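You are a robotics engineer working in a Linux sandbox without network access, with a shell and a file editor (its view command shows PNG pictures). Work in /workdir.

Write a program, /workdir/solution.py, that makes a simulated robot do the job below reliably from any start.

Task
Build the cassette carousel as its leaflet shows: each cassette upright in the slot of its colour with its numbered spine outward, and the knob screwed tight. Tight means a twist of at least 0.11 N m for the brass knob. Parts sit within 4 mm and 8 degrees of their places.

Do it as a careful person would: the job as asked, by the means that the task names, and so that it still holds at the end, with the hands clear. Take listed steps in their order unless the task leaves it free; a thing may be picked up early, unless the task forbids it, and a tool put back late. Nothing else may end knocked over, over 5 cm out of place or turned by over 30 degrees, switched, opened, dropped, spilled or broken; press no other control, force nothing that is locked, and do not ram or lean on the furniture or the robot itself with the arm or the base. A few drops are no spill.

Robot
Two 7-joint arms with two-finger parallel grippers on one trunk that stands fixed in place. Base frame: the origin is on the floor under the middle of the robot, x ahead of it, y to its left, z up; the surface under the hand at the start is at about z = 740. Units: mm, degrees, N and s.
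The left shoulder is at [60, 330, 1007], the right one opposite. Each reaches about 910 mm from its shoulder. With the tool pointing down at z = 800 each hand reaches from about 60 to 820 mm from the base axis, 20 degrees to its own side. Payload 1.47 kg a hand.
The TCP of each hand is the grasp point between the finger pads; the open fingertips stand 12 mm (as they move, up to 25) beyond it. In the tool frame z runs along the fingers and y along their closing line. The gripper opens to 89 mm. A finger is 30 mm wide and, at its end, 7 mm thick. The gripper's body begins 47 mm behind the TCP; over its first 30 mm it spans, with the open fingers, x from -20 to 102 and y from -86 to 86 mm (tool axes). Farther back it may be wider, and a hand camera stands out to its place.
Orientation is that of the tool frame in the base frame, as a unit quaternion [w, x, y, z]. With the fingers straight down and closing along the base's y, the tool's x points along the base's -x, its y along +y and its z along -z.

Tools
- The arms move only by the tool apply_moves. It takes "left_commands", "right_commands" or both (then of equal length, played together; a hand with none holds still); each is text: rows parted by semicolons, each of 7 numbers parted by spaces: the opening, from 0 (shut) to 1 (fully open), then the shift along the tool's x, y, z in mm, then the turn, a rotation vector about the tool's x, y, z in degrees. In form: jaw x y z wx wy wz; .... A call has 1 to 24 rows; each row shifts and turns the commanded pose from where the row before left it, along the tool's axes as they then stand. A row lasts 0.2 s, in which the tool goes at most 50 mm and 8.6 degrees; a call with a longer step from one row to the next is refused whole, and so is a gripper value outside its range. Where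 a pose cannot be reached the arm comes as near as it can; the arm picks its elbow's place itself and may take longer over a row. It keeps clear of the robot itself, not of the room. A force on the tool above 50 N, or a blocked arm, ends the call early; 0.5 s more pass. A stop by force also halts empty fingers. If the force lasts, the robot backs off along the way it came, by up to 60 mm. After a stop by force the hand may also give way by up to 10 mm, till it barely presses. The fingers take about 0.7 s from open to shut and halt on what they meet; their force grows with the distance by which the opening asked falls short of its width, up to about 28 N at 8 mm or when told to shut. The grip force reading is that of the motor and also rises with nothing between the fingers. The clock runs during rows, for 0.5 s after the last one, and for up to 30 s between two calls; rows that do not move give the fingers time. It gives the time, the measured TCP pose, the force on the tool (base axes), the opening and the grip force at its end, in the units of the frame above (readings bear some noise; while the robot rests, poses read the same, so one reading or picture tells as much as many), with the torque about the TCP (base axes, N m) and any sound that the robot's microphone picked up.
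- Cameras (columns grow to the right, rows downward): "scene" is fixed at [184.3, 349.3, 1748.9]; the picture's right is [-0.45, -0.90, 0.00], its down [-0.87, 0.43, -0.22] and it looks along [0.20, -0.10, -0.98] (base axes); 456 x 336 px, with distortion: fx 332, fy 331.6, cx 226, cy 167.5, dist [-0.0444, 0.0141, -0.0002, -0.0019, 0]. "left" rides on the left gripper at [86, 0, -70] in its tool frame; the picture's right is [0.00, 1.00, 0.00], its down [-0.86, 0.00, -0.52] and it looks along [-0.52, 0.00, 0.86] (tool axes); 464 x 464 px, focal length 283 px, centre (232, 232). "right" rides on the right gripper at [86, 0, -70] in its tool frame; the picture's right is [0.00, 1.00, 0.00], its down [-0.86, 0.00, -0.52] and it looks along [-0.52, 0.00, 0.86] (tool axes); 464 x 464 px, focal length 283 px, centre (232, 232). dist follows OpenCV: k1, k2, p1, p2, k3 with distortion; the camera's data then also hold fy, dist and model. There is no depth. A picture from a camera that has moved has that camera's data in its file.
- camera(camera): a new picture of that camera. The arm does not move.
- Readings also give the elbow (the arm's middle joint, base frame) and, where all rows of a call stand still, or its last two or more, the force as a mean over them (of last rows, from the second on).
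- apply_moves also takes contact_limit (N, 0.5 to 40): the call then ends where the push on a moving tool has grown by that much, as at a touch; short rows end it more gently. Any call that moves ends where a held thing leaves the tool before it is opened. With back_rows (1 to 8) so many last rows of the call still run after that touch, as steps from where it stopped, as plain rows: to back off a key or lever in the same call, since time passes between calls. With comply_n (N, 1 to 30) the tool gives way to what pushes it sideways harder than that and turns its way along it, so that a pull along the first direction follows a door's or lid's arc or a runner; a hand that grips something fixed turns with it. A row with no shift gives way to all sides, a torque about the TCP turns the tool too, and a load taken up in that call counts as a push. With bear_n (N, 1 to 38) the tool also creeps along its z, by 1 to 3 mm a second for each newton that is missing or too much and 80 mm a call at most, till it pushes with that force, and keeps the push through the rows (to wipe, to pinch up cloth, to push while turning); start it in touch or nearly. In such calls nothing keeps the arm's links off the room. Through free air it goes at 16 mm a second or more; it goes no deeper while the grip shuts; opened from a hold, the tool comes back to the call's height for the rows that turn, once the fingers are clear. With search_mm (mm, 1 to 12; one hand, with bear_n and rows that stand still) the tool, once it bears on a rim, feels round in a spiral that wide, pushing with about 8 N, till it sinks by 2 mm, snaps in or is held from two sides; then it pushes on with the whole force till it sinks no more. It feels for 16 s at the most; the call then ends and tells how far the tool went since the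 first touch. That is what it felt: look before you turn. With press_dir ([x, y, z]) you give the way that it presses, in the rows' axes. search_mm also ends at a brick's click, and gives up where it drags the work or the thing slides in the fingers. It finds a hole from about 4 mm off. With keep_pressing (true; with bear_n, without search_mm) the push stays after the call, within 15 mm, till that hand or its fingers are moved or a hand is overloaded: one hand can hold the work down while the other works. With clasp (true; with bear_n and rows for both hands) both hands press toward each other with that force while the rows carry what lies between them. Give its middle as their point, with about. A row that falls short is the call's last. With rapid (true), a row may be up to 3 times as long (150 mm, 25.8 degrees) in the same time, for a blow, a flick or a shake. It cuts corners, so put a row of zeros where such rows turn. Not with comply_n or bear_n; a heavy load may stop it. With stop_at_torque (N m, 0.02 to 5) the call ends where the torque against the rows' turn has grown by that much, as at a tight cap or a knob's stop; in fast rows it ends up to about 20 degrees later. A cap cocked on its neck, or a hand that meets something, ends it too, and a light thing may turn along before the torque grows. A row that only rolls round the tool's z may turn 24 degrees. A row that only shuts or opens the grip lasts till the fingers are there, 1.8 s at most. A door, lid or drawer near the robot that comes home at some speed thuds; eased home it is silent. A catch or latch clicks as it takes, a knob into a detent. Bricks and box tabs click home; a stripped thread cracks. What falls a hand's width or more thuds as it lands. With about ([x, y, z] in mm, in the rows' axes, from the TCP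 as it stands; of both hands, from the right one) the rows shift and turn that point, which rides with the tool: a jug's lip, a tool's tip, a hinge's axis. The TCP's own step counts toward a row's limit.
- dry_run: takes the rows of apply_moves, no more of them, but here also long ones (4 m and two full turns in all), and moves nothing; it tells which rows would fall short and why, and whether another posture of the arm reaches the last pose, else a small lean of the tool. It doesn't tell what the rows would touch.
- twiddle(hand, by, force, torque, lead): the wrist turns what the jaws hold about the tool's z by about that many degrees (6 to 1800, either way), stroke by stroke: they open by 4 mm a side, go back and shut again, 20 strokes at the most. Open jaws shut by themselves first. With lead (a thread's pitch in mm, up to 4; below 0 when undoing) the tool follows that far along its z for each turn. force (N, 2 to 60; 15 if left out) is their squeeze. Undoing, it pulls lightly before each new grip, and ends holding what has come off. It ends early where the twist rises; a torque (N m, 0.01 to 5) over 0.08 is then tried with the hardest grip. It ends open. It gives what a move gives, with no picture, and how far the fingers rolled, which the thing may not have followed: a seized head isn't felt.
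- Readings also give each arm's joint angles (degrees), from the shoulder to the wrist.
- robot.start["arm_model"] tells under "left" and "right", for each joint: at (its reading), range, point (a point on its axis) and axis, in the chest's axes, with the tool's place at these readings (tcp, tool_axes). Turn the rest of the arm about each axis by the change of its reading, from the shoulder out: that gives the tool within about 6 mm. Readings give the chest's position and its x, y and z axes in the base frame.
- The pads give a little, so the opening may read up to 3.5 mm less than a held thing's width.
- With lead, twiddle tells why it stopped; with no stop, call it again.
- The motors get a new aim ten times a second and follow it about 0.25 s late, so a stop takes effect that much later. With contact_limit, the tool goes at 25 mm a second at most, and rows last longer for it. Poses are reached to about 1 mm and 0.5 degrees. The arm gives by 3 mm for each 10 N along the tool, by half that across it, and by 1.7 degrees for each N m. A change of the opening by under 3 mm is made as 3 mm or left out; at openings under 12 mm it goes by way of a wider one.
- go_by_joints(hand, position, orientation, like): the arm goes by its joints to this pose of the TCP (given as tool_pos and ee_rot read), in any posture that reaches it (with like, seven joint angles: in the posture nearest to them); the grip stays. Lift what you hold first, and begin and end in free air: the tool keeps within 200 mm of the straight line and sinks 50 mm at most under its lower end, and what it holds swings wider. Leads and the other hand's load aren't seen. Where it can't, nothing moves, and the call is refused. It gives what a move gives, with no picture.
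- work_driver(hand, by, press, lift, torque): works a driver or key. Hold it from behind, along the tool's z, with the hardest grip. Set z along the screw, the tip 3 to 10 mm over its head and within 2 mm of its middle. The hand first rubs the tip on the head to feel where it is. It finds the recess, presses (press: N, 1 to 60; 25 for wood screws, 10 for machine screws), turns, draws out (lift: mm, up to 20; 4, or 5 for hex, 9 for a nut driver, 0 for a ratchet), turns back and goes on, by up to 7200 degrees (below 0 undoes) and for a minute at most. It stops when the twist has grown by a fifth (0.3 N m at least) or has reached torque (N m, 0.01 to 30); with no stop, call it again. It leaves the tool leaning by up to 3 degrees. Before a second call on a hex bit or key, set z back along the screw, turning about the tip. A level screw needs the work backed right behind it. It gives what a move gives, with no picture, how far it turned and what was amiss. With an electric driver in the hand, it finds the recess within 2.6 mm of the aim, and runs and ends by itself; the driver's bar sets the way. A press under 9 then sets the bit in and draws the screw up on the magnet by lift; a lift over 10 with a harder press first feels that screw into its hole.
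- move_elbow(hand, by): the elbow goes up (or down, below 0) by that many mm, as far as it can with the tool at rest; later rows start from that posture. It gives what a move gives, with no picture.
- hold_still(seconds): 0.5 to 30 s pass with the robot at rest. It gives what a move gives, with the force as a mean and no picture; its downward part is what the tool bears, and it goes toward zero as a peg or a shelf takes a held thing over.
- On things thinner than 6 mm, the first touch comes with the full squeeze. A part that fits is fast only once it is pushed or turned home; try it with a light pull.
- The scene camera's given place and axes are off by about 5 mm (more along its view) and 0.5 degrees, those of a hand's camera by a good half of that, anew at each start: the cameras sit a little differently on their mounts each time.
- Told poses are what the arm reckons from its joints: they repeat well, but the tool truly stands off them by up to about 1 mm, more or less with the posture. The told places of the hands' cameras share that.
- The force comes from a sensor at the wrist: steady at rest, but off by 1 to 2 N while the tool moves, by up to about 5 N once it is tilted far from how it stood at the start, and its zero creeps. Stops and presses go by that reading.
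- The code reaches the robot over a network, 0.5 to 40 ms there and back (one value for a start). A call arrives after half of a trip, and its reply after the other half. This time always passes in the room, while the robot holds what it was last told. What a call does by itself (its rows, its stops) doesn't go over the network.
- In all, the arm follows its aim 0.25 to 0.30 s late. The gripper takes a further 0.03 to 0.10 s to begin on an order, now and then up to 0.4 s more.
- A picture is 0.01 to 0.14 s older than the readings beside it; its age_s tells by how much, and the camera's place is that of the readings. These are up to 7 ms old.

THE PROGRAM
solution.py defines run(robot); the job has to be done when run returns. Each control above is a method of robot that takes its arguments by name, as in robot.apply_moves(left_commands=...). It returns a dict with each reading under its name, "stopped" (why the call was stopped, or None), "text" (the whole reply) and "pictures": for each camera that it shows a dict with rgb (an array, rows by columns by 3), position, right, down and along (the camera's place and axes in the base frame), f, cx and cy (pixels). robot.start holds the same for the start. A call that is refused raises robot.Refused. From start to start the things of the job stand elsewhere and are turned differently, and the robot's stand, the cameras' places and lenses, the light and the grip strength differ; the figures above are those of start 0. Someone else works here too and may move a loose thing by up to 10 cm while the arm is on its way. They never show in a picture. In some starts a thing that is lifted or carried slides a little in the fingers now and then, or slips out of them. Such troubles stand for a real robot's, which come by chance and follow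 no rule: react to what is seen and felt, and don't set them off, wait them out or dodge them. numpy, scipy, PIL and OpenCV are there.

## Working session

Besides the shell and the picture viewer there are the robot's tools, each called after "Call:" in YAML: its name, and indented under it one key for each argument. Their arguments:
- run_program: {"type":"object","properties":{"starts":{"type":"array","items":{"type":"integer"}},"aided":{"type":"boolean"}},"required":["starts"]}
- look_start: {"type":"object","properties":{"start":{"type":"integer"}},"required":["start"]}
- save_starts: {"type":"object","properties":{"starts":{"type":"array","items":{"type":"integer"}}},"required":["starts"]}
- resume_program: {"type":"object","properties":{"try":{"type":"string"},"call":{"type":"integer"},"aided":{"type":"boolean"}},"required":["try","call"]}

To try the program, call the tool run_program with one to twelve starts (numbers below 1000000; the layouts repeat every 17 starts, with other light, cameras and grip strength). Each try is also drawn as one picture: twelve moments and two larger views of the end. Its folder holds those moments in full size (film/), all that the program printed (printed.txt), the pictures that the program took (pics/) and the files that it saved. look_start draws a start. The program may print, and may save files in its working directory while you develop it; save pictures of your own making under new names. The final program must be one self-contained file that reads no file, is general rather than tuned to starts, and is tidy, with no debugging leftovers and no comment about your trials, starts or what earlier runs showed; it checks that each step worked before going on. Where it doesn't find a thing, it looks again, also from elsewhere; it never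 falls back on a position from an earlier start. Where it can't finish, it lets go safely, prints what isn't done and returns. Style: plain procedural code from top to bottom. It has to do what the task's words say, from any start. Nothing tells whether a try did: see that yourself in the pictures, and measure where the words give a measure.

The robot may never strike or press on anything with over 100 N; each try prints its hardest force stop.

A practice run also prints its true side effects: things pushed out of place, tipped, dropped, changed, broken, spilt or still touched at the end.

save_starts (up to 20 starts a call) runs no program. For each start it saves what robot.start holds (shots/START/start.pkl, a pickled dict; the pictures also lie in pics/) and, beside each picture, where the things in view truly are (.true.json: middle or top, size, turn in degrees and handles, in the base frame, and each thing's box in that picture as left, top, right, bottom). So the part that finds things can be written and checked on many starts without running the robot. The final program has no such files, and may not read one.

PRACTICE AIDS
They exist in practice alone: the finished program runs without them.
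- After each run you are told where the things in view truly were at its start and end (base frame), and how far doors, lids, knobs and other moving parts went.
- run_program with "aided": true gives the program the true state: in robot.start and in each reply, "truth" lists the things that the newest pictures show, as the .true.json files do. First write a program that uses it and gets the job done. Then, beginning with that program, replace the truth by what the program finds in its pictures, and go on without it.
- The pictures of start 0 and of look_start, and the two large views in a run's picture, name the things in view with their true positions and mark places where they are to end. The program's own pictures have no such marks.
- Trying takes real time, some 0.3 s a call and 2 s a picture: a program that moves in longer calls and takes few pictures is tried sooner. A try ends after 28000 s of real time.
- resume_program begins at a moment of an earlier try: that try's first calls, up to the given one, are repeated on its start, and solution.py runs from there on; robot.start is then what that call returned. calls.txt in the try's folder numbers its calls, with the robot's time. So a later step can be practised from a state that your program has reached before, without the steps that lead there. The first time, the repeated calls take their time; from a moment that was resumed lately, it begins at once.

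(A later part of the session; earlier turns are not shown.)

```bash
cd /workdir && cat src/f_room.py
```

```text
# ---------------------------------------------------------------- room to move
# What stands on the table is taken as upright prisms with rounded corners:
# rows of x, y, yaw, half length, half width, rounding and top.

TABLE_TOP = [0, 0, 0, 5000, 5000, 0, TABLE]


def prisms_of(model, pose):
    rows = []
    for piece in model.pieces:
        corners = placed(pose, piece.corners)
        plan = cv2.convexHull(corners[:, :2].astype(np.float32))
        (x, y), (length, width), yaw = cv2.minAreaRect(plan)
        rounding = min(length, width) / 2 * (cv2.contourArea(plan) < 0.82 * length * width)
        rows.append([x, y, yaw, length / 2 - rounding, width / 2 - rounding, rounding, corners[:, 2].max()])
    return rows


def fixtures(leaflet, rack, platter, shoulder):
    """What stays put: the leaflet, the rack, the window and the walls round them, the arm's base and the other kit."""
    steps = [[*placed(leaflet, [97 + 15.5 * k, 0, 0])[:2], azimuth(leaflet[:3, 0]), 97 - 15.5 * k, 210, 0, TABLE + 44.2 * (k + 1)]
             for k in range(6)]
    return [*steps,
            *prisms_of(RACK, rack),
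            [0, rack[1, 3] + 218 + 1000, 0, 5000, 1000, 0, 3000],
            *[[rack[0, 3] + x, rack[1, 3] + 189 + 1000, 0, 1000, 1000, 0, 3000] for x in (144 + 1000, -280 - 1000)],
            [leaflet[0, 3] + 260 + 1000, 0, 0, 1000, 5000, 0, 3000],
            [*shoulder[:2], 0, 0, 0, 70, shoulder[2]],
            [0, platter[1, 3] - 140 - 1000, 0, 5000, 1000, 0, TABLE + 185]]


def obstacles(job, without=()):
    names = [name for name in job.poses if name not in (job.held, *without, *job.lost)]
    return np.array([*job.fixtures, *[row for name in names for row in prisms_of(SHAPES[name], pose_of(job, name))]])


def plan_distance(points, prisms):
    """From each point to each prism, seen from above."""
    x, y = points[..., 0, None] - prisms[:, 0], points[..., 1, None] - prisms[:, 1]
    cos, sin = np.cos(np.radians(prisms[:, 2])), np.sin(np.radians(prisms[:, 2]))
    along, across = np.abs(x * cos + y * sin) - prisms[:, 3], np.abs(y * cos - x * sin) - prisms[:, 4]
    return outside(along, across) - prisms[:, 5]


def outside(a, b):
    return np.hypot(np.maximum(a, 0), np.maximum(b, 0)) + np.minimum(np.maximum(a, b), 0)


def finger_balls(gap):
    """Balls that fill the fingers, as rows of x, y, z and radius in the tool frame."""
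    return np.array([[x * (15 - r), side * (gap / 2 + r), fingertip(gap) - depth, r] for side in (-1, 1) for x in (-1, 0, 1)
                     for depth, r in ((3.5, 3.5), (11, 4.5), (21, 6), (33, 6))])


def body_balls(gap):
    knuckles = [[0, side * (gap / 2 + y), z, r] for side in (-1, 1) for y, z, r in ((13, -24, 10), (20, -40, 13), (27, -58, 15))]
    return np.array([*knuckles, [0, -28, -69, 22], [0, 0, -69, 22], [0, 28, -69, 22], [0, -20, -110, 32], [0, 20, -110, 32],
                     [0, 0, -150, 48], [0, 0, -200, 45], [0, 0, -250, 45], [0, 0, -290, 48],
                     [-38, 0, -102, 24], [92, 0, -80, 25], [62, 0, -104, 16]], float)


def on_tool(chain, balls):
    centres = chain.tcp[:, None] + balls[:, :3] @ chain.tool.transpose(0, 2, 1)
    return np.concatenate([centres, np.broadcast_to(balls[:, 3:], (*centres.shape[:2], 1))], -1)


def arm_balls(chain, gap):
    """Balls that fill the hand's body and the forearm, for each posture."""
    elbow, wrist = chain.points[:, 3:4], chain.points[:, 5:6]
    centres = np.hstack([elbow + (wrist - elbow) * np.linspace(0, 1, 6)[:, None], elbow + 70 * chain.axes[:, 3:4]])
    return np.hstack([on_tool(chain, body_balls(gap)), np.dstack([centres, np.full(centres.shape[:2], 55)])])


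def clearance(balls, prisms, wider=0.0):
    """For each set of balls, the least distance to each prism."""
    balls, prisms = balls.astype(np.float32), prisms.astype(np.float32)
    return (outside(plan_distance(balls, prisms) - wider, balls[..., 2:3] - prisms[:, 6]) - balls[..., 3:]).min(1)


def crowding(distances, margin):
    return np.sum(np.maximum(1 - distances / margin, 0) ** 2, -1)


def rate(job, ways, gap, prisms, beside=(), spare=0.0):
    """How well the arm can go each of these ways; minus infinity where it can't.

    A way is a few stances. It must keep clear of the prisms throughout, and at
    its first stance also of those beside it, with some mm and degrees to spare.
    """
    worth, least = np.zeros(len(ways)), np.full(len(ways), 15.0)
    left, joints = np.arange(len(ways)), None
    for k in range(ways.shape[1]):
        if not len(left):
            break
        joints, room = postures(job.arm, ways[left, k], joints)
        chain, around = links(job.arm, joints), np.vstack([prisms, TABLE_TOP, *(beside if k == 0 else ())])
        fingers = clearance(on_tool(chain, finger_balls(gap)), around)
        body = clearance(arm_balls(chain, gap), around)
        least[left] = np.minimum(least[left], room)
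        worth[left] -= 10 * crowding(fingers, 8) + 25 * crowding(body, 25)
        worth[left] -= 0.04 * np.abs(joints - reading(job, "joint angles")).max(1) * (k == 0)
        able = (room > spare) & (fingers.min(1) > 0) & (body.min(1) > 3 + spare / 2)
        worth[left[~able]] = -np.inf
        left, joints = left[able], joints[able]
    return worth + least


def choose(job, ways, gap, prisms, liking=0.0, **options):
    """The best of these ways that the arm can go, or None."""
    worth = rate(job, ways, gap, prisms, **options) + liking
    return ways[np.argmax(worth)] if np.isfinite(worth).any() else None


def with_lift(stances, by):
    return np.stack([stances, raised(stances, by)], 1)


def rising(arm, stance, heights, seed=None):
    """Stances and postures straight above this stance, at these heights or as near as the arm gets."""
    stances = np.tile(stance, (len(heights), 1))
    stances[:, 2] = np.maximum(heights, stance[2])
    if seed is None:
        seed = postures(arm, stance[None])[0][0]
    joints, room = postures(arm, stances, np.tile(seed, (len(heights), 1)))
    last = np.maximum(np.cumsum(np.cumprod(room > -6)) - 1, 0)
    return stances[last], joints[last]


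def along_joints(route, step):
    pairs = zip(route[:-1], route[1:])
    return np.vstack([np.linspace(a, b, int(np.abs((b - a) / [1, 1, 1, 1, 1.5, 1.5, 2]).max() / step) + 2)[1:] for a, b in pairs])


def home(arm, height):
    """A stance from which the arm gets anywhere on its side of the table."""
    heading = -25 * arm.outboard
    return np.array([*(arm.shoulder + 430 * level(heading))[:2], height, heading, 0, 0])


def travel(job, goal):
    """Go up as far as is needed, over to the goal by the joints, and down to it."""
    arm, now, prisms = job.arm, stance_now(job), np.vstack([obstacles(job), TABLE_TOP])
    heights = np.arange(min(now[2], goal[2]), max(now[2], goal[2], TABLE + 380) + 1, 20)
    ups, firsts = rising(arm, now, heights, reading(job, "joint angles"))
    _, lasts = rising(arm, goal, heights)
    _, middles = rising(arm, home(arm, heights[0]), heights)
    load = finger_balls(max(arm.gap, job.width * bool(job.held)))
    if job.held:
        points = placed(job.grip, SHAPES[job.held].edges[:, 0])
        points = points[::len(points) // 150 + 1]
        load = np.vstack([load, np.column_stack([points, np.full(len(points), 2)])])
    best = (np.inf,)
    for height, up, first, last, between in zip(heights, ups, firsts, lasts, middles):
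        for via in ([], [np.append(between[:6], first[6]), np.append(between[:6], last[6])]):
            cost = 0.05 * (height - heights[0]) + 4 * len(via)
            if cost < best[0]:
                chain = links(arm, np.vstack([first, along_joints([first, *via, last], 2.0)]))
                balls = np.hstack([on_tool(chain, load), arm_balls(chain, arm.gap)])
                near = prisms[plan_distance(chain.tcp, prisms).min(0) < 350]
                cost += 100 * crowding(clearance(balls, near, wider=25).min(0), 20)
                if cost < best[0]:
                    gaps = clearance(balls, near)
                    best = (cost, up, [*via, last], (gaps - np.minimum(gaps[0] - 3, 0)).min())
    cost, up, route, least = best
    log("  travel", now, "to", goal, "up", up[2], "via", len(route) - 1, "cost", cost, "least", least)
    if least < 0:
        raise Trouble("there is no free way for the hand")
    if up[2] > now[2] + 2:
        go(job, up)
    for joints in along_joints([reading(job, "joint angles"), *route], 35.0):
        swing_to(job, joints)
    go(job, goal)


def withdraw(job):
    """Take the hand straight up, then to where it is clear of everything."""
    now = stance_now(job)
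    go(job, rising(job.arm, now, np.arange(now[2], max(now[2], TABLE + 280) + 1, 10), reading(job, "joint angles"))[0][-1], 20)
    travel(job, home(job.arm, TABLE + 340))


def look_at(job, spot, distance, sides, tilt=25):
    """Pictures of a spot, taken with the camera about so far round from the arm's line and the hand about so tilted."""
    options, views = stances_with(CAMERA + distance * SIGHT, spot, ALL_ROUND, range(-20, 60, 10)), []
    for side in sides:
        off = np.abs(wrap(options[:, 3] - bearing_from(job.arm, spot) - side))
        way = choose(job, options[:, None], job.arm.gap, obstacles(job), -0.5 * off - 0.8 * np.abs(options[:, 4] - tilt), spare=3)
        if way is not None:
            travel(job, way[0])
            views.append(look(job))
    return views
```

```bash
cd /workdir && cat src/g_watch.py
```

```text
# ---------------------------------------------------------------- keeping track of the parts

SURE, LIKELY = 0.8, 0.5        # how well an outline has to fit a picture
TABLE_LOW, TABLE_HIGH = np.array([160, -270]), np.array([960, 640])
VIEWPOINTS = [(400, 380, 110, 25), (660, 380, 25, 31), (680, 130, 0, 31),
              (640, -110, -20, 31), (400, -90, -100, 25), (380, 140, -30, 20)]


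def others_than(job, name):
    """The other things whose places are known, as (model, pose) pairs."""
    own = {name, *(set(job.built) - set(SLOTS) if name == "foot" else ())}
    return [(SHAPES[other], pose_of(job, other)) for other in job.poses if other not in own | job.lost]


def blockers_for(job, name, spot=None):
    """What may hide the thing from the camera, where it is or at this spot."""
    here = pose_of(job, name)[:2, 3] if spot is None else spot[:2]
    return [(model, pose) for model, pose in others_than(job, name) if np.linalg.norm(pose[:2, 3] - here) < 130 + model.radius]


def vacant(job, spots, name):
    """The spots where no other thing stands."""
    without = [name, *(job.built if name == "foot" else ())]
    return spots[plan_distance(spots, obstacles(job, without)).min(1) > GRIPS[name][0] / 2 - 8]


def overview(job, offset=(0, 0)):
    """Pictures of the whole of this side of the table, from above everything on it."""
    views = []
    for x, y, side, tilt in VIEWPOINTS:
        spot = np.array([x + offset[0], y + offset[1], TABLE])
        stance = stances_with(CAMERA + 400 * SIGHT, spot, [bearing_from(job.arm, spot) + side], [tilt])
        swing_to(job, postures(job.arm, stance)[0][0])
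        views.append(look(job))
    return views


def look_round(job, spot):
    """Pictures from three sides of a spot, with the fingers straight down."""
    outward = bearing_from(job.arm, spot)
    reach = min(np.linalg.norm((spot - job.arm.shoulder)[:2]), 610)
    place = job.arm.shoulder[:2] + reach * level(outward)[:2]
    views = []
    for height, side in ((300, -125), (260, -125), (260, 0), (260, 125), (300, 125)):
        stance = np.array([*place, TABLE + height, outward + side, 0, 0])
        if height > 260 and not views:
            swing_to(job, postures(job.arm, stance[None])[0][0])
        elif height > 260:
            go(job, stance)
        else:
            follow(job, [stance])
            views.append(look(job))
    return views


def find_all(job, views):
    """Find the parts in these pictures; gives the name of the first that is missing, if any."""
    coarse, fine = grid(TABLE_LOW, TABLE_HIGH, 5), grid(TABLE_LOW, TABLE_HIGH, 3)
    found = candidates(shape(*DISC), views, coarse, [np.eye(4)], 1)
    fit, platter = turned_to_fit(SHAPES["platter"], found[0][1], views) if found else (0, None)
    if fit < 0.25:
        return "platter"
    fit, foot = (candidates(SHAPES["foot"], views, coarse, [np.eye(4)], 2) or [(0, None)])[0]
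    if fit < 0.25:
        return "foot"
    views += look_round(job, foot[:3, 3])
    things = [[SHAPES["platter"], platter], [SHAPES["foot"], foot]]
    for reach in (14, 10, 6):
        job.lens = calibrate(views, things, job.lens, reach)
    job.poses = {"platter": things[0][1], "foot": things[1][1]}
    for name, pose in job.poses.items():
        fit, _ = refine(SHAPES[name], pose, views, [0.1] * 6)
        log("calibrated", name, fit)
        if fit < 0.65:
            return name
    rack, cassettes = find_rack(views, coarse[np.linalg.norm(coarse - platter[:3, 3], axis=1) > 200])
    if rack is None:
        return "cassettes"
    job.poses.update(cassettes)
    behind = grid((rack[0, 3] + 60, -100), (TABLE_HIGH[0] + 60, 500), 5)
    fit, leaflet = candidates(LEAFLET, views, behind, [pose_at([0, 0, 0], yaw) for yaw in range(-12, 13, 2)], 3)[0]
    log("leaflet", fit, leaflet[:3, 3], azimuth(leaflet[:3, 0]))
    job.fixtures, job.table_edge = fixtures(leaflet, rack, job.poses["platter"], job.arm.shoulder), rack[0, 3] - 234
    for name in ("crown", "column", "bearing", "knob"):
        found = candidates(SHAPES[name], views, vacant(job, fine, name), [np.eye(4)], 4, others_than(job, name))
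        log(name, [(round(fit, 2), np.round(pose[:2, 3]).tolist()) for fit, pose in found])
        if not found or found[0][0] < LIKELY:
            return name
        job.poses[name] = found[0][1]
    things = [[CASSETTE_TOP if name in SLOTS else SHAPES[name], pose] for name, pose in job.poses.items()]
    job.lens = calibrate(views, things, job.lens, 3)
    for name, (_, pose) in zip(job.poses, things):
        job.poses[name] = pose_at([*pose[:2, 3], TABLE + 4 * (name in SLOTS)], azimuth(pose[:3, 0]))
    job.table_tint = tint_at(views, free_spots(job, "knob", 20)).mean()
    log("lens", job.lens)
    return None


def survey(job):
    set_gap(job, FULL_GAP)
    go(job, raised(stance_now(job), max(TABLE + 320 - stance_now(job)[2], 0)))
    for offset in ((0, 0), (-40, -50), (30, 20)):
        missing = find_all(job, overview(job, offset))
        if not missing:
            return
    raise Trouble(f"the {missing} can't be found")


def stands(pose):
    return lean_of(pose) < 3


def slotted(job, name):
    return name == "platter" or name == "foot" and "platter" in job.built


def refit(job, name, views):
    """How well a thing fits these pictures where it is thought to be, and its pose there."""
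    turns = name in SLOTS or slotted(job, name) or not stands(job.poses[name])
    return refine(shape_of(job, name), job.poses[name], views, [2, 2, 0, 0, 0, 2 * turns], blockers=blockers_for(job, name))


def could_be(job, name, pose, views):
    """Whether an upright cassette in this pose has about the right colour and isn't one of the others."""
    hue = np.angle(tint_of(views, pose, (-28, -5, 109), (28, 5, 109)), deg=True)
    return abs(wrap(hue - HUES[SLOTS.index(name)])) < 22 and all(apart(pose, other) > 15 for _, other in others_than(job, name))


def seek(job, name, views, reach):
    """The best fit and pose of a thing that stands on the table within this reach of where it was."""
    was, model, blockers = job.poses[name], shape_of(job, name), blockers_for(job, name)
    spots = grid(was[:2, 3] - reach, was[:2, 3] + reach, 3)
    if name in SLOTS:
        turns = [pose_at([0, 0, z], azimuth(was[:3, 0]) + yaw) for yaw in range(-80, 90, 10) for z in (0, 4)]
        found = [pair for pair in candidates(CASSETTE_TOP, views, spots, turns, 10, blockers) if could_be(job, name, pair[1], views)]
    elif slotted(job, name):
        lift = SEATS["platter"][2, 3] * (name == "foot")
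        disc = shape(*[moved_piece(piece, pose_at(lift * UP)) for piece in DISC])
        found = [turned_to_fit(model, pose_at(pose[:3, 3], azimuth(was[:3, 0]) - 22), views, blockers, lift, job.built)
                 for _, pose in candidates(disc, views, vacant(job, spots, name), [np.eye(4)], 2, blockers)]
    else:
        found = candidates(model, views, vacant(job, spots, name), [np.eye(4)], 4, blockers)
    return max(found, key=lambda pair: pair[0], default=(0, was))


def best_guess(job, name, views, reach):
    """A thing's fit and pose where it was, or wherever it has been pushed to."""
    fit, pose = refit(job, name, views)
    if fit < SURE and stands(pose):
        return max((fit + 0.05, pose), seek(job, name, views, reach), key=lambda pair: pair[0])
    return fit, pose


def relocate(job, name):
    """Look at a thing till it is seen at rest. Tells whether it is still where it was, and gives the last picture."""
    was, stance = job.poses[name], stance_now(job)
    for _ in range(6):
        last, view = job.poses[name], look(job)
        fit, pose = best_guess(job, name, [view], 130)
        log("  relocate", name, fit, pose[:3, 3], azimuth(pose[:3, 0]), "moved", (pose - last)[:2, 3])
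        if fit < LIKELY:
            fit, pose = best_guess(job, name, look_at(job, last[:3, 3], 340, (-70, 70)), 170)
            log("  seek", name, fit, pose[:3, 3])
            if fit < LIKELY:
                raise Trouble(f"the {name} isn't where it was")
            if apart(pose, was) >= 8:
                job.poses[name] = pose
                return False, view
            travel(job, stance)
        job.poses[name] = pose
        if apart(pose, last) < 3:
            return apart(pose, was) < 8, view
    raise Trouble(f"the {name} doesn't come to rest")


def check_grip(job, view):
    """Follow the held part if it has slid down or swung between the fingers, and tell whether it is seen there.

    Only its edges along the closing line show that. The knob's highlights would pass for a swing, so none is sought there.
    """
    model, pose, blockers = SHAPES[job.held], view.tool @ job.grip, blockers_for(job, job.held)
    model = SimpleNamespace(**{**vars(model), "edges": model.edges[np.abs(unit(model.edges[:, 1]) @ job.grip[1, :3]) > 0.6]})
    pads = pose_at(placed(view.tool, (fingertip(job.width) - 3) * UP), azimuth(view.tool[:3, 1]) + 90)
    between = np.linalg.inv(pads) @ pose
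    still, _ = refine(model, pose, [view], [0.3, 0.2, 0.3, 0, 0.2, 0], pads[:3, :3], blockers)
    found = [(max(still + 0.15, 0.3), still, pose)]
    for slide, swing in [(0, 0), (6, 0), (12, 0)] + [(0, angle) for angle in range(-15, 16, 6) if job.held != "knob"]:
        play = 0.3 + 0.06 * abs(swing)
        spread = [play, 0.2, play, 0, 2.5, 0] if swing else [play, 0.2, 2.5, 0, 0.4, 0]
        fit, slid = refine(model, pads @ pose_at(-slide * UP, 0, swing) @ between, [view], spread, pads[:3, :3], blockers, pads[:3, 3])
        change = np.linalg.inv(pads) @ slid @ np.linalg.inv(between)
        if change[2, 3] < 1.5 + play:
            found.append((fit - 0.004 * abs(change[2, 3]) - 0.008 * lean_of(change), fit, slid))
    _, fit, slid = max(found, key=lambda triple: triple[0])
    log("  grip", job.held, still, fit, (slid - pose)[:3, 3] @ pads[:3, :3], lean_of(slid))
    job.grip = np.linalg.inv(view.tool) @ slid
    return fit > 0.25


# ---------------------------------------------------------------- finding what has fallen or been knocked

def maps_for(job, name, views):
    alike = {colour: [(SLOT, spun(pose_of(job, "platter"), 45 * k))] for k, colour in enumerate(SLOTS)}
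    for part, colour in (*zip(SLOTS, SLOTS), ("knob", "yellow"), ("knob", "orange"), ("column", "red"), ("crown", "red")):
        if part in job.poses and part not in (name, *job.lost):
            alike[colour].append((SHAPES[part], pose_of(job, part)))
    alike.update(dict.fromkeys(job.lost & set(SLOTS) - {name}))
    return [colour_maps(view, name, job.table_tint, others_than(job, name), alike) for view in views]


def round_model(name):
    """What to look for of a round part, and the leans with which it may lie."""
    if name == "platter":
        return shape(*DISC), (0, 8, 16, 24)
    return SHAPES[name], (0, 25, 50, 74, 90) if name in EITHER_WAY_UP else (0, 25, 50, 74, 90, 135, 180)


def examine(job, name, spot):
    """Look at a spot from three sides; gives the fit and pose of the part that lies there, whichever way."""
    set_gap(job, FULL_GAP)
    views = look_at(job, spot, 380 if name == "platter" else 270, (-120, 0, 120), tilt=0)
    blockers = blockers_for(job, name, spot)
    if len(views) < 2:
        return 0, None
    if name in SLOTS:
        fit, pose = fit_cassette(views, maps_for(job, name, views), spot, blockers)
    else:
        fit, pose = fit_round(*round_model(name), views, spot, blockers)
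    if name in EITHER_WAY_UP and lean_of(pose) > 90:
        pose = pose @ pose_at(SHAPES[name].height * UP, 0, 180)
    if stands(pose):
        height = TABLE if pose[2, 3] < TABLE + 2 else pose[2, 3]
        pose = pose_at([*middle_of(name, pose)[:2], height], azimuth(pose[:3, 0]))
    if name in SLOTS and fit > LIKELY:
        if stands(pose):
            side = azimuth(pose[:3, 0]) - bearing_from(job.arm, spot)
            views += look_at(job, middle_of(name, pose) + 25 * UP, 220, (side, side + 180), tilt=-20)
        log("  spine", lettering(views, pose, blockers), lettering(views, spun(pose, 180), blockers))
        pose = spun(pose, 180 * (spine_ahead(views, pose, blockers) < 0))
    if name == "platter":
        pose = turned_to_fit(SHAPES[name], pose, views, blockers)[1]
    log("  examined", name, fit, middle_of(name, pose), "lean", lean_of(pose), "x", pose[:3, 0])
    return fit, pose


def likely_spots(job, name, views):
    """Where the middle of a lost part may be, going by these pictures; the likeliest come first."""
    was, prisms = job.poses[name][:3, 3], obstacles(job)

    def in_the_open(points):
        return clearance(np.column_stack([points, np.full(len(points), 3)])[:, None], prisms).min(1) > 0

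    if name in SLOTS:
        spots = np.vstack([grid((job.table_edge, TABLE_LOW[1]), TABLE_HIGH + 100, 6, TABLE + z) for z in (14, 40, 70, 100, 140)])
        maps = [cv2.GaussianBlur(colours, (0, 0), 6) for colours in maps_for(job, name, views)]
        seen = sum(sample(colours, project(view, spots)[:, None])[:, 0] for view, colours in zip(views, maps))
        votes = seen[:, 0] / (seen[:, 2] + 1) * in_the_open(spots)
        for _ in range(4):
            spot = spots[votes.argmax()]
            votes[np.linalg.norm((spots - spot)[:, :2], axis=1) < 60] = 0
            yield spot
        return
    model, leans = round_model(name)
    near = np.vstack([grid(was[:2] - 130, was[:2] + 130, 3, z) for z in (TABLE, TABLE + 17, TABLE + 37, was[2])])
    for spots, ways in ((near, lying(model, leans[:1], 15)), (grid(TABLE_LOW, TABLE_HIGH + 100, 4), lying(model, leans[::2], 15)),
                        (near, lying(model, leans, 15))):
        spots = spots[in_the_open(spots + model.height / 2 * UP)]
        for fit, pose in candidates(model, views, spots, ways, 5, others_than(job, name))[:2]:
            log("  rough", name, fit, middle_of(name, pose), lean_of(pose))
            if fit > 0.4:
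                yield middle_of(name, pose)


def search(job, name, spots):
    """Examine these spots in turn for a lost part."""
    best = (0, None)
    for spot in spots:
        fit, pose = examine(job, name, spot)
        if fit > LIKELY and np.linalg.norm(middle_of(name, pose) - spot) > 50:
            fit, pose = examine(job, name, middle_of(name, pose))
        best = max(best, (fit, pose), key=lambda pair: pair[0])
        if fit > SURE:
            break
    if best[0] < (0.75 if name in SLOTS else 0.6):
        raise Trouble(f"the {name} can't be found")
    job.poses[name] = best[1]
    job.lost.discard(name)


def take_stock(job):
    """Look over the table and find whatever isn't where it was."""
    set_gap(job, FULL_GAP)
    views = overview(job)
    for name in sorted(job.lost & {"bearing", "platter", "column", "crown"}):
        on_spindle = job.poses["foot"] @ pose_at((heights_for(name)[0] - TABLE) * UP)
        if refine(round_model(name)[0], on_spindle, views, [1, 1, 1, 0, 0, 0], blockers=blockers_for(job, "foot"))[0] > SURE:
            job.lost.discard(name)
            job.built.append(name)
    fit, pose = best_guess(job, "foot", views, 200)
    log("  stock foot", fit, pose[:3, 3])
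    if fit < 0.4:
        raise Trouble("the foot can't be found")
    job.poses["foot"] = pose
    for name in set(job.poses) - set(job.built) - job.lost:
        fit, pose = refit(job, name, views)
        log("  stock", name, fit, apart(pose, job.poses[name]))
        if fit < (LIKELY + 0.1 if stands(pose) else SURE) or apart(pose, job.poses[name]) > 3:
            job.lost.add(name)
    for name in [name for name in ORDER if name in job.lost]:
        search(job, name, likely_spots(job, name, views))
```

```bash
cd /workdir && cat src/h_hands.py
```

```text
# ---------------------------------------------------------------- taking and setting down

TILTS = {"platter": [-35, -40, -45], "knob": [0], **dict.fromkeys(SLOTS, [0, 10, 20, 30]),
         **dict.fromkeys(("foot", "bearing", "column", "crown"), [0, 10, 20, 30, 40, 50, -10, -20, -30])}
PROBES = [(0, 0), (0, 1.5), (0, -1.5), (1.8, 0.8), (-1.8, -0.8), (1.8, -1), (-1.8, 1)]


def open_gap(width):
    return min(width + 15, FULL_GAP)


def grasps(name, pose, headings, tilts):
    """Stances that take an upright part, with the fingers' lowest corner at its grip height."""
    width, low = GRIPS[name]
    stances = stances_with([0, 0, 0], pose[:3, 3], headings, tilts)
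    lean, tip = np.radians(stances[:, 4]), fingertip(width)
    on_axis = np.column_stack([np.interp(stances[:, 4], [-35, 0, 25], [5, 0, -8]), 0 * lean, 0 * lean + tip - 6])
    stances[:, :2] -= np.einsum("nij,nj->ni", tool_axes(*stances[:, 3:].T), on_axis)[:, :2]
    stances[:, 2] += low + tip * np.cos(lean) + 15 * np.abs(np.sin(lean))
    return stances


def headings_for(name, pose):
    """A cassette is taken by its faces with the camera at its back, a round part from any side."""
    return [azimuth(pose[:3, 0]) + 180] if name in SLOTS else ALL_ROUND


def plan_grasp(job, name, pose, tilts, extra=()):
    """The best stance with one of these tilts for taking a part that stands in this pose, or None."""
    if not tilts or not stands(pose):
        return None
    options = grasps(name, pose, headings_for(name, pose), tilts)
    way = choose(job, with_lift(options, 85 if name == "foot" else 130), open_gap(GRIPS[name][0]),
                 np.vstack([obstacles(job, [name]), *prisms_of(SHAPES[name], pose), *extra]), -1.5 * np.abs(options[:, 4]))
    return None if way is None else way[0]


def above(name, pose, stance):
    """How far the hand has to rise from this stance for the fingers to clear the part."""
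    lowest = placed(tool_pose(stance), finger_balls(40)[:, :3])[:, 2].min() - 3.5
    return (placed(pose, SHAPES[name].corners)[:, 2].max() - lowest) / np.cos(np.radians(stance[5]))


def pick(job, name, stance, width):
    """Look at a part from just above it and, unless it has been moved, take it. Tells whether it is held."""
    was = job.poses[name]
    rise = above(name, was, stance)
    set_gap(job, open_gap(width))
    travel(job, raised(stance, rise + 50))
    if not relocate(job, name)[0]:
        return False
    pose = job.poses[name]
    if not stands(was) and apart(pose, was) > 3:
        job.lost.add(name)
        raise Trouble(f"the {name} doesn't lie as it seemed to")
    change = pose @ np.linalg.inv(was)
    stance = np.array([*placed(change, stance[:3]), stance[3] + azimuth(change[:3, 0]), *stance[4:]])
    go(job, raised(stance, rise + 10))
    go(job, raised(stance, 6), 5, contact_limit=5)
    follow(job, [stance], 2, contact_limit=5)
    if apart(measured_pose(job), tool_pose(stance)) > 3:
        raise Trouble(f"the fingers met something at the {name}")
    set_gap(job, 0)
    log("  picked", name, stance, "gap", reading(job, "finger_gap"))
    if not width - 5 < reading(job, "finger_gap") < width + 2.5:
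        set_gap(job, open_gap(width))
        raise Trouble(f"the fingers didn't close on the {name} as they should")
    now = stance_now(job)
    job.grip = np.linalg.inv(tool_pose([*now[:3], stance[3], now[4], stance[5]])) @ pose
    job.grip[1, 3] = 0
    job.held, job.width = name, width
    go(job, raised(now, 12 if stands(pose) else 45), 4)
    return True


def upright_tilt(grips):
    """The tilt of the hand at which a part in such a grip is upright."""
    return np.degrees(np.arctan2(grips[..., 0, 2], -grips[..., 2, 2]))


def holding_at(job, pose, headings=None):
    """Stances that hold the part upright at this pose, turned as the pose says unless headings are given."""
    tilt = upright_tilt(job.grip)
    if headings is None:
        headings = [azimuth(pose[:3, 0]) - azimuth(tool_axes(0.0, tilt) @ job.grip[:3, 0])]
    return stances_with(job.grip[:3, 3], pose[:3, 3], headings, [tilt])


def let_go(job):
    """Open the fingers and raise them clear of the part, and of the spindle if they are beside it."""
    name, pose, now = job.held, pose_of(job, job.held), stance_now(job)
    job.held, job.poses[name] = None, pose
    set_gap(job, open_gap(job.width))
    spindle = above("foot", job.poses["foot"], now) if name in ("platter", "column") else 0
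    go(job, raised(now, max(above(name, pose, now), spindle * (apart(pose, job.poses["foot"]) < 90)) + 20), 15)


def lower(job, by):
    """Lower the hand by up to so much, till it or its load bears on something; a second touch confirms the first."""
    bottom = stance_now(job)[2] - by
    for _ in range(2):
        shift(job, (bottom - stance_now(job)[2]) * UP, 2, contact_limit=4)


def finished_bulk(job):
    return [*job.poses["foot"][:2, 3], 0, 0, 0, 108, TABLE + 146]


def free_spots(job, name, radius, keep_clear=()):
    """A few spots within reach where there is and will be room for the part, the best first."""
    spots = grid(TABLE_LOW, TABLE_HIGH, 10)
    reach = np.linalg.norm((spots - job.arm.shoulder)[:, :2], axis=1)
    prisms = np.vstack([obstacles(job, [name]), *keep_clear, *([] if name == "platter" else [finished_bulk(job)])])
    room = plan_distance(spots, prisms).min(1) - radius
    worth = np.minimum(room, 55) - 0.03 * np.linalg.norm((spots - pose_of(job, name)[:3, 3])[:, :2], axis=1)
    worth -= 0.3 * np.maximum(reach - 620, 0)
    worth[(room < 6) | (reach < 280) | (reach > 780) | (spots[:, 0] < job.table_edge + radius + 10)] = -np.inf
    chosen = []
    while len(chosen) < 12 and np.isfinite(worth.max()):
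        chosen.append(spots[worth.argmax()])
        worth[np.linalg.norm(spots - chosen[-1], axis=1) < 35] = -np.inf
    return np.reshape(chosen, (-1, 3))


def ways_to_rest(name, grips, width):
    """For parts in these grips: each lean with which they can be let go, and what speaks against it for each grip."""
    corners = SHAPES[name].corners[ConvexHull(SHAPES[name].corners).vertices]
    fingers, body, ways = finger_balls(width), body_balls(open_gap(width)), {}
    for lean, cost in [(side * lean, cost) for lean, cost in RESTS[name].items() for side in (-1, 1)]:
        tilts = wrap(upright_tilt(grips) + lean)
        up = tool_axes(0 * tilts, tilts)[:, 2]
        floor = (np.einsum("ni,nij->nj", up, grips[:, :3, :3]) @ corners.T).min(1) + np.sum(up * grips[:, :3, 3], 1)
        low_fingers, low_body = ((up @ balls[:, :3].T - balls[:, 3]).min(1) - floor for balls in (fingers, body))
        against = 10 * cost + 0.3 * np.maximum(np.abs(tilts - 5) - 45, 0) + 0.5 * np.maximum(30 - low_body, 0)
        ways[lean] = np.where((low_fingers > 0.5) & (low_body > 8) & (tilts > -60) & (tilts < 95), against, np.inf)
    return ways


def resting(name, grip, lean):
    """For a part that is to rest with this lean: the hand's tilt, the tool's point that comes onto the spot, and the room it takes."""
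    tilt = wrap(upright_tilt(grip) + lean)
    corners = placed(grip, SHAPES[name].corners) @ tool_axes(0.0, tilt).T
    point = np.append((corners.min(0) + corners.max(0))[:2] / 2, corners[:, 2].min())
    return tilt, point @ tool_axes(0.0, tilt), np.linalg.norm((corners - point)[:, :2], axis=1).max()


def leads_on(job, name, pose, cost, keep_clear):
    """Whether a part that is let go in this pose can be taken for its seat, or else for a better rest."""
    if cost > 2:
        return plan_regrasp(job, name, pose, keep_clear, cost) is not None
    standing = pose_at([*middle_of(name, pose)[:2], TABLE], azimuth(pose[:3, 0]))
    return plan_grasp(job, name, standing, TILTS[name][:3], [finished_bulk(job)] * (name in ("crown", "knob"))) is not None


def plan_rest(job, name, grip, width, lean, keep_clear=(), anyhow=False):
    """The spot and heading for setting a part down with this lean, or None."""
    tilt, point, radius = resting(name, grip, lean)
    spots = free_spots(job, name, radius + 15 * (lean % 90 != 0), keep_clear)
    if not len(spots):
        return None
    options = np.vstack([stances_with(point, spot, ALL_ROUND[::2], [tilt]) for spot in spots])
    ranks = np.repeat(np.arange(len(spots)), len(ALL_ROUND[::2]))
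    worth = rate(job, with_lift(options, 110), open_gap(width), obstacles(job, [name]), spare=3) - 1.5 * ranks
    for _ in range(8):
        best = np.argmax(worth)
        if not np.isfinite(worth[best]):
            break
        if anyhow or leads_on(job, name, tool_pose(options[best]) @ grip, RESTS[name][abs(lean)], keep_clear):
            return spots[ranks[best]], options[best, 3]
        alike = np.linalg.norm(spots[ranks] - spots[ranks[best]], axis=1) < 100
        worth[alike & (np.abs(wrap(options[:, 3] - options[best, 3])) < 30)] = -np.inf
    return None


def set_down(job, keep_clear=()):
    """Put the held part on a free spot of the table, standing if the hand can manage that."""
    name = job.held
    ways = ways_to_rest(name, job.grip[None], job.width)
    leans = sorted((lean for lean in ways if np.isfinite(ways[lean][0])), key=lambda lean: ways[lean][0])
    for anyhow, lean in product((False, True), leans):
        plan = plan_rest(job, name, job.grip, job.width, lean, keep_clear, anyhow)
        if plan:
            break
    else:
        raise Trouble(f"there is no room to set the {name} down")

    def stance():
        tilt, point, _ = resting(name, job.grip, lean)
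        return stances_with(point, plan[0], [plan[1]], [tilt])[0]

    travel(job, raised(stance(), 25))
    check_grip(job, look(job))
    log("  rest", name, lean, stance())
    follow(job, [raised(stance(), 12)], 5, contact_limit=4)
    lower(job, 22)
    let_go(job)
    search(job, name, [middle_of(name, job.poses[name])])


def holds(name, pose):
    """Many ways to take a part as it lies: for each waist its width, the stances and how well the pads cover it."""
    random, tilts = np.random.default_rng(0), np.repeat(np.arange(-50, 81, 10), 60)
    for k, (width, across, low, high) in enumerate(WAISTS[name]):
        core = np.array([[x, 0, z] for x in np.linspace(-across, across, across // 3 + 1) for z in np.linspace(low, high, 18)])
        spins = [90 * k, 90 * k + 180] if name in SLOTS else np.degrees(np.arctan2(pose[2, 1], pose[2, 0])) + np.arange(0, 360, 20)
        stances, covers = [], []
        for frame in [spun(pose, spin) for spin in spins if abs(spun(pose, spin)[2, 1]) < 0.8]:
            heading, cant = azimuth(frame[:3, 1]) + 90, np.degrees(np.arcsin(frame[2, 1]))
            axes, points = tool_axes(heading + 0 * tilts, tilts, cant + 0 * tilts), placed(frame, core)
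            pads = random.uniform([-10, 0, -20], [10, 0, -2], (len(tilts), 3)) + fingertip(width) * UP
            places = random.choice(points, len(tilts)) - np.einsum("nij,nj->ni", axes, pads)
            under = (points - places[:, None]) @ axes - (fingertip(width) - 12) * UP
            covers.append(np.exp(-np.sum((under / 12) ** 2, -1)).sum(1))
            stances.append(np.column_stack([places, heading + 0 * tilts, tilts, cant + 0 * tilts]))
        if stances:
            yield width, np.vstack(stances), np.concatenate(covers) / np.max(covers)


def depth_in(model, points):
    """How far outside a model each point lies, at least."""
    return np.min([(points @ piece.planes[:, :3].T + piece.planes[:, 3]).max(-1) for piece in model.pieces], axis=0)


def plan_regrasp(job, name, pose, keep_clear, cost=np.inf):
    """The stance and width for taking a part, however it lies, and bringing it to a rest of less than this cost; or None."""
    prisms, plans = obstacles(job, [name]), []
    near = np.vstack([prisms[plan_distance(pose[:3, 3], prisms) < 400], TABLE_TOP])
    for width, stances, covers in holds(name, pose):
        tools = SimpleNamespace(tcp=stances[:, :3], tool=tool_axes(*stances[:, 3:].T))
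        hand = on_tool(tools, np.vstack([finger_balls(open_gap(width)), body_balls(open_gap(width))]))
        keep = np.flatnonzero((covers > 0.2) & (clearance(on_tool(tools, finger_balls(width)), near).min(1) > 2)
                              & (clearance(hand, near).min(1) > 0.5))
        keep = [k for k in keep if np.all(depth_in(SHAPES[name], placed(np.linalg.inv(pose), hand[k, :, :3])) > hand[k, :, 3] + 1)]
        if not keep:
            continue
        grips = np.array([np.linalg.inv(tool_pose(stance)) @ pose for stance in stances[keep]])
        worth = rate(job, with_lift(stances[keep], 110), open_gap(width), prisms) + 25 * covers[keep]
        worth -= 0.15 * np.linalg.norm(grips[:, :3, :3] @ (SHAPES[name].height / 2 * UP) + grips[:, :3, 3] - 12 * UP, axis=1)
        worth -= 0.2 * np.abs(stances[keep, 5]) + 0.2 * np.maximum(np.abs(stances[keep, 4] - 10) - 35, 0) + 8 * (width > 60)
        for lean, against in ways_to_rest(name, grips, width).items():
            plans += [(value, stance, width, grip, lean) for value, stance, grip in zip(worth - against, stances[keep], grips)
                      if np.isfinite(value) and RESTS[name][abs(lean)] < cost]
    tried = set()
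    for value, stance, width, grip, lean in sorted(plans, key=lambda plan: -plan[0]):
        kind = (width, lean, round(upright_tilt(grip) / 10))
        if kind not in tried and plan_rest(job, name, grip, width, lean, keep_clear):
            log("  regrasp" if cost == np.inf else "    then", name, value, stance, width, "lean", lean, "tilt", upright_tilt(grip) + lean, "tried", len(tried))
            return stance, width
        tried.add(kind)
    return None


def parts_to_move(job, name):
    """This part, and then the loose ones that keep the hand from it; the fewer that have to go, the sooner they come."""
    yield name
    here = middle_of(name, job.poses[name])
    distances = {other: np.linalg.norm(middle_of(other, job.poses[other]) - here) for other in job.poses if other not in (name, *job.built)}
    near = [other for other in sorted(distances, key=distances.get) if distances[other] < 220 and other not in ("foot", "platter")]
    for group in (*combinations(near, 1), *combinations(near[:4], 2), near):
        if group and plan_regrasp(SimpleNamespace(**{**vars(job), "lost": set(group)}), name, job.poses[name], ()):
            yield from group


def drags(job, name):
    """Ways to draw a lying part along by a point on its top, as that point's start and end and the pose to expect; the best first."""
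    pose, model, prisms, found = job.poses[name], SHAPES[name], obstacles(job, [name]), []
    points, tall = placed(pose, model.edges[:, 0]), prisms[prisms[:, 6] > TABLE + 30]
    prisms = prisms[(prisms[:, 6] > points[:, 2].min() + 2) & (plan_distance(points, prisms).min(0) > -2)]
    for share, heading, length in product((0.15, 0.85), ALL_ROUND[::3], (35, 70)):
        start, tail = placed(pose, np.outer([share, 1 - share], model.height * UP))
        start[2] = points[np.linalg.norm((points - start)[:, :2], axis=1) < 36, 2].max()
        end = start + length * level(heading)
        change = pose_at(end, azimuth(end - tail) - azimuth(start - tail)) @ pose_at(-start)
        middle = middle_of(name, change @ pose)
        if plan_distance(placed(change, points), prisms).min() > -3 and middle[0] > job.table_edge + 50:
            room = min(plan_distance(middle, tall).min(), 130)
            found.append((room - 0.5 * max(np.linalg.norm((middle - job.arm.shoulder)[:2]) - 600, 0), start, end, change @ pose))
    return [way[1:] for way in sorted(found, key=lambda way: -way[0])]


def plan_drag(job, name):
    """The hand's way for drawing a part to where it can be gripped, or at least toward open table; or None."""
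    ways, prisms = [], obstacles(job, [name])
    for start, end, pose in drags(job, name):
        first, last = (stances_with([-12, 0, fingertip(0)], at, ALL_ROUND[::2], [0, 15, 30, 45, 60]) for at in (start, end))
        way = choose(job, np.stack([first, last, raised(first, 70), raised(last, 70)], 1), 0, prisms)
        if way is not None and plan_regrasp(job, name, pose, ()):
            return way
        ways += [] if way is None else [way]
    return ways[0] if ways else None


def drag(job, name):
    """Press the shut fingertips on a part that can't be gripped where it lies, and draw it along."""
    way = plan_drag(job, name)
    if way is None:
        raise Trouble(f"the hand can't get at the {name}")
    log("  drag", name, way[0], way[1] - way[0])
    set_gap(job, 0)
    travel(job, way[2])
    go(job, raised(way[0], 12), 10, contact_limit=5)
    lower(job, 20)
    shift(job, (way[1] - way[0])[:3], 4, bear_n=6, press_dir=(-UP @ measured_pose(job)[:3, :3]).tolist())
    go(job, way[3], 10)
    job.lost.add(name)
    search(job, name, [middle_of(name, job.poses[name]) + (way[1] - way[0])[:3] / 2])


def restand(job, name, keep_clear=()):
    """Take a part that lies badly and set it on a free spot. Failing that, do so with a part that is in its way, or drag one of them."""
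    tried = []
    for part in parts_to_move(job, name):
        plan = part not in tried and plan_regrasp(job, part, job.poses[part], keep_clear)
        if plan:
            if pick(job, part, *plan):
                set_down(job, keep_clear)
            return
        keep_clear = [*keep_clear, [*middle_of(name, job.poses[name])[:2], 0, 0, 0, 130, TABLE]]
        tried.append(part)
    fallen = [part for part in tried if not stands(job.poses[part])]
    if not fallen:
        raise Trouble(f"the hand can't get at the {name}")
    drag(job, fallen[0])


# ---------------------------------------------------------------- putting parts in

def heights_for(name):
    """For the part's underside: where it comes to rest, where it enters, and where it is brought from."""
    if name in SLOTS:
        return TABLE + SEATS[name][2, 3], SLOT_LIP, STUD_TOP - 15
    return {"bearing": SHOULDER - 1.5, "knob": STUD_TOP - 4}.get(name, TABLE + SEATS[name][2, 3]), STUD_TOP, STUD_TOP + 22


def tilts_for(job, name):
    """The tilts of the hand with which the part can be put into its place."""
    seat, _, start = heights_for(name)
    pose, prisms = job.poses["foot"] @ SEATS[name], obstacles(job, [name])
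    pose[2, 3] = seat
    return [tilt for tilt in TILTS[name] if choose(job, with_lift(grasps(name, pose, headings_for(name, pose), [tilt]), start - seat),
                                                   open_gap(GRIPS[name][0]), prisms, spare=2) is not None]


def sink(job, seat, entry):
    """Lower the held part till it bears, slowly at the entry and at the seat, giving way sideways.

    Gives the height of its underside, and the way that it was pushed aside.
    """
    rest, height, snags = reading(job, "wrist_force"), pose_of(job, job.held)[2, 3], 0
    start = pose_of(job, job.held)[:2, 3]
    while height > seat - 4 and snags < 4:
        push, gliding = (reading(job, "wrist_force") - rest)[:2], seat + 7 < height < entry - 16
        aside = unit(push) * np.clip(0.25 * (np.linalg.norm(push) - 0.6), 0, 0.8)
        way = min(25, height - seat - 4) if gliding else 6
        stopped = shift(job, [*aside, -way], 5 if gliding else 1, contact_limit=8 if gliding else 4)
        before, height = height, pose_of(job, job.held)[2, 3]
        log("    sink", height, reading(job, "wrist_force") - rest)
        if stopped or before - height < 0.3 * way:
            snags += 1 if gliding else 4
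    return height, pose_of(job, job.held)[:2, 3] - start


def put_in(job):
    """Bring the held part to its seat on the carousel; the hand still holds it there."""
    name = job.held
    seat, entry, start = heights_for(name)
    heading, probes, hover = None, list(PROBES), entry + (45 if name in SLOTS else 20)

    def stances_at(height, probe=(0, 0), headings=None):
        pose = job.poses["foot"] @ SEATS[name] @ pose_at([*probe, 0])
        pose[2, 3] = height
        return holding_at(job, pose, None if name in SLOTS else headings)

    for _ in range(len(PROBES) + 3):
        if heading is None:
            way = choose(job, with_lift(stances_at(seat, headings=ALL_ROUND), start - seat), open_gap(job.width), obstacles(job), spare=-4)
            if way is None:
                raise Trouble(f"the hand can't get at the place of the {name}")
            heading = way[0, 3]
            travel(job, stances_at(start, headings=[heading])[0])
            if name in SLOTS:
                stayed, view = relocate(job, "foot")
                check_grip(job, view)
                if not stayed:
                    heading = None
                    continue
                go(job, stances_at(STUD_TOP - 20)[0])
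                go(job, stances_at(hover)[0], 15)
        stayed, view = relocate(job, "foot") if name != "platter" else (True, look(job))
        if not check_grip(job, view):
            raise Trouble(f"the {name} doesn't sit in the fingers as it did")
        if not stayed:
            heading = None
            continue
        for height in (entry + 12, entry + 5):
            go(job, stances_at(height, probes[0], [heading])[0], 4, contact_limit=4)
        log("  aim", name, (pose_of(job, name) - job.poses["foot"] @ SEATS[name])[:2, 3], probes[0])
        height, aside = sink(job, seat, entry)
        if seat - 4 <= height < seat + min((entry - seat) / 2, 9):
            return
        go(job, raised(stance_now(job), hover - height), 10)
        tried = probes.pop(0)
        if np.linalg.norm(aside) > 0.5:
            probes.insert(0, tried + 1.5 * aside @ pose_of(job, "foot")[:2, :2] @ SEATS[name][:2, :2])
        if height < seat or not probes:
            break
    raise Trouble(f"the {name} doesn't go into its place")
```

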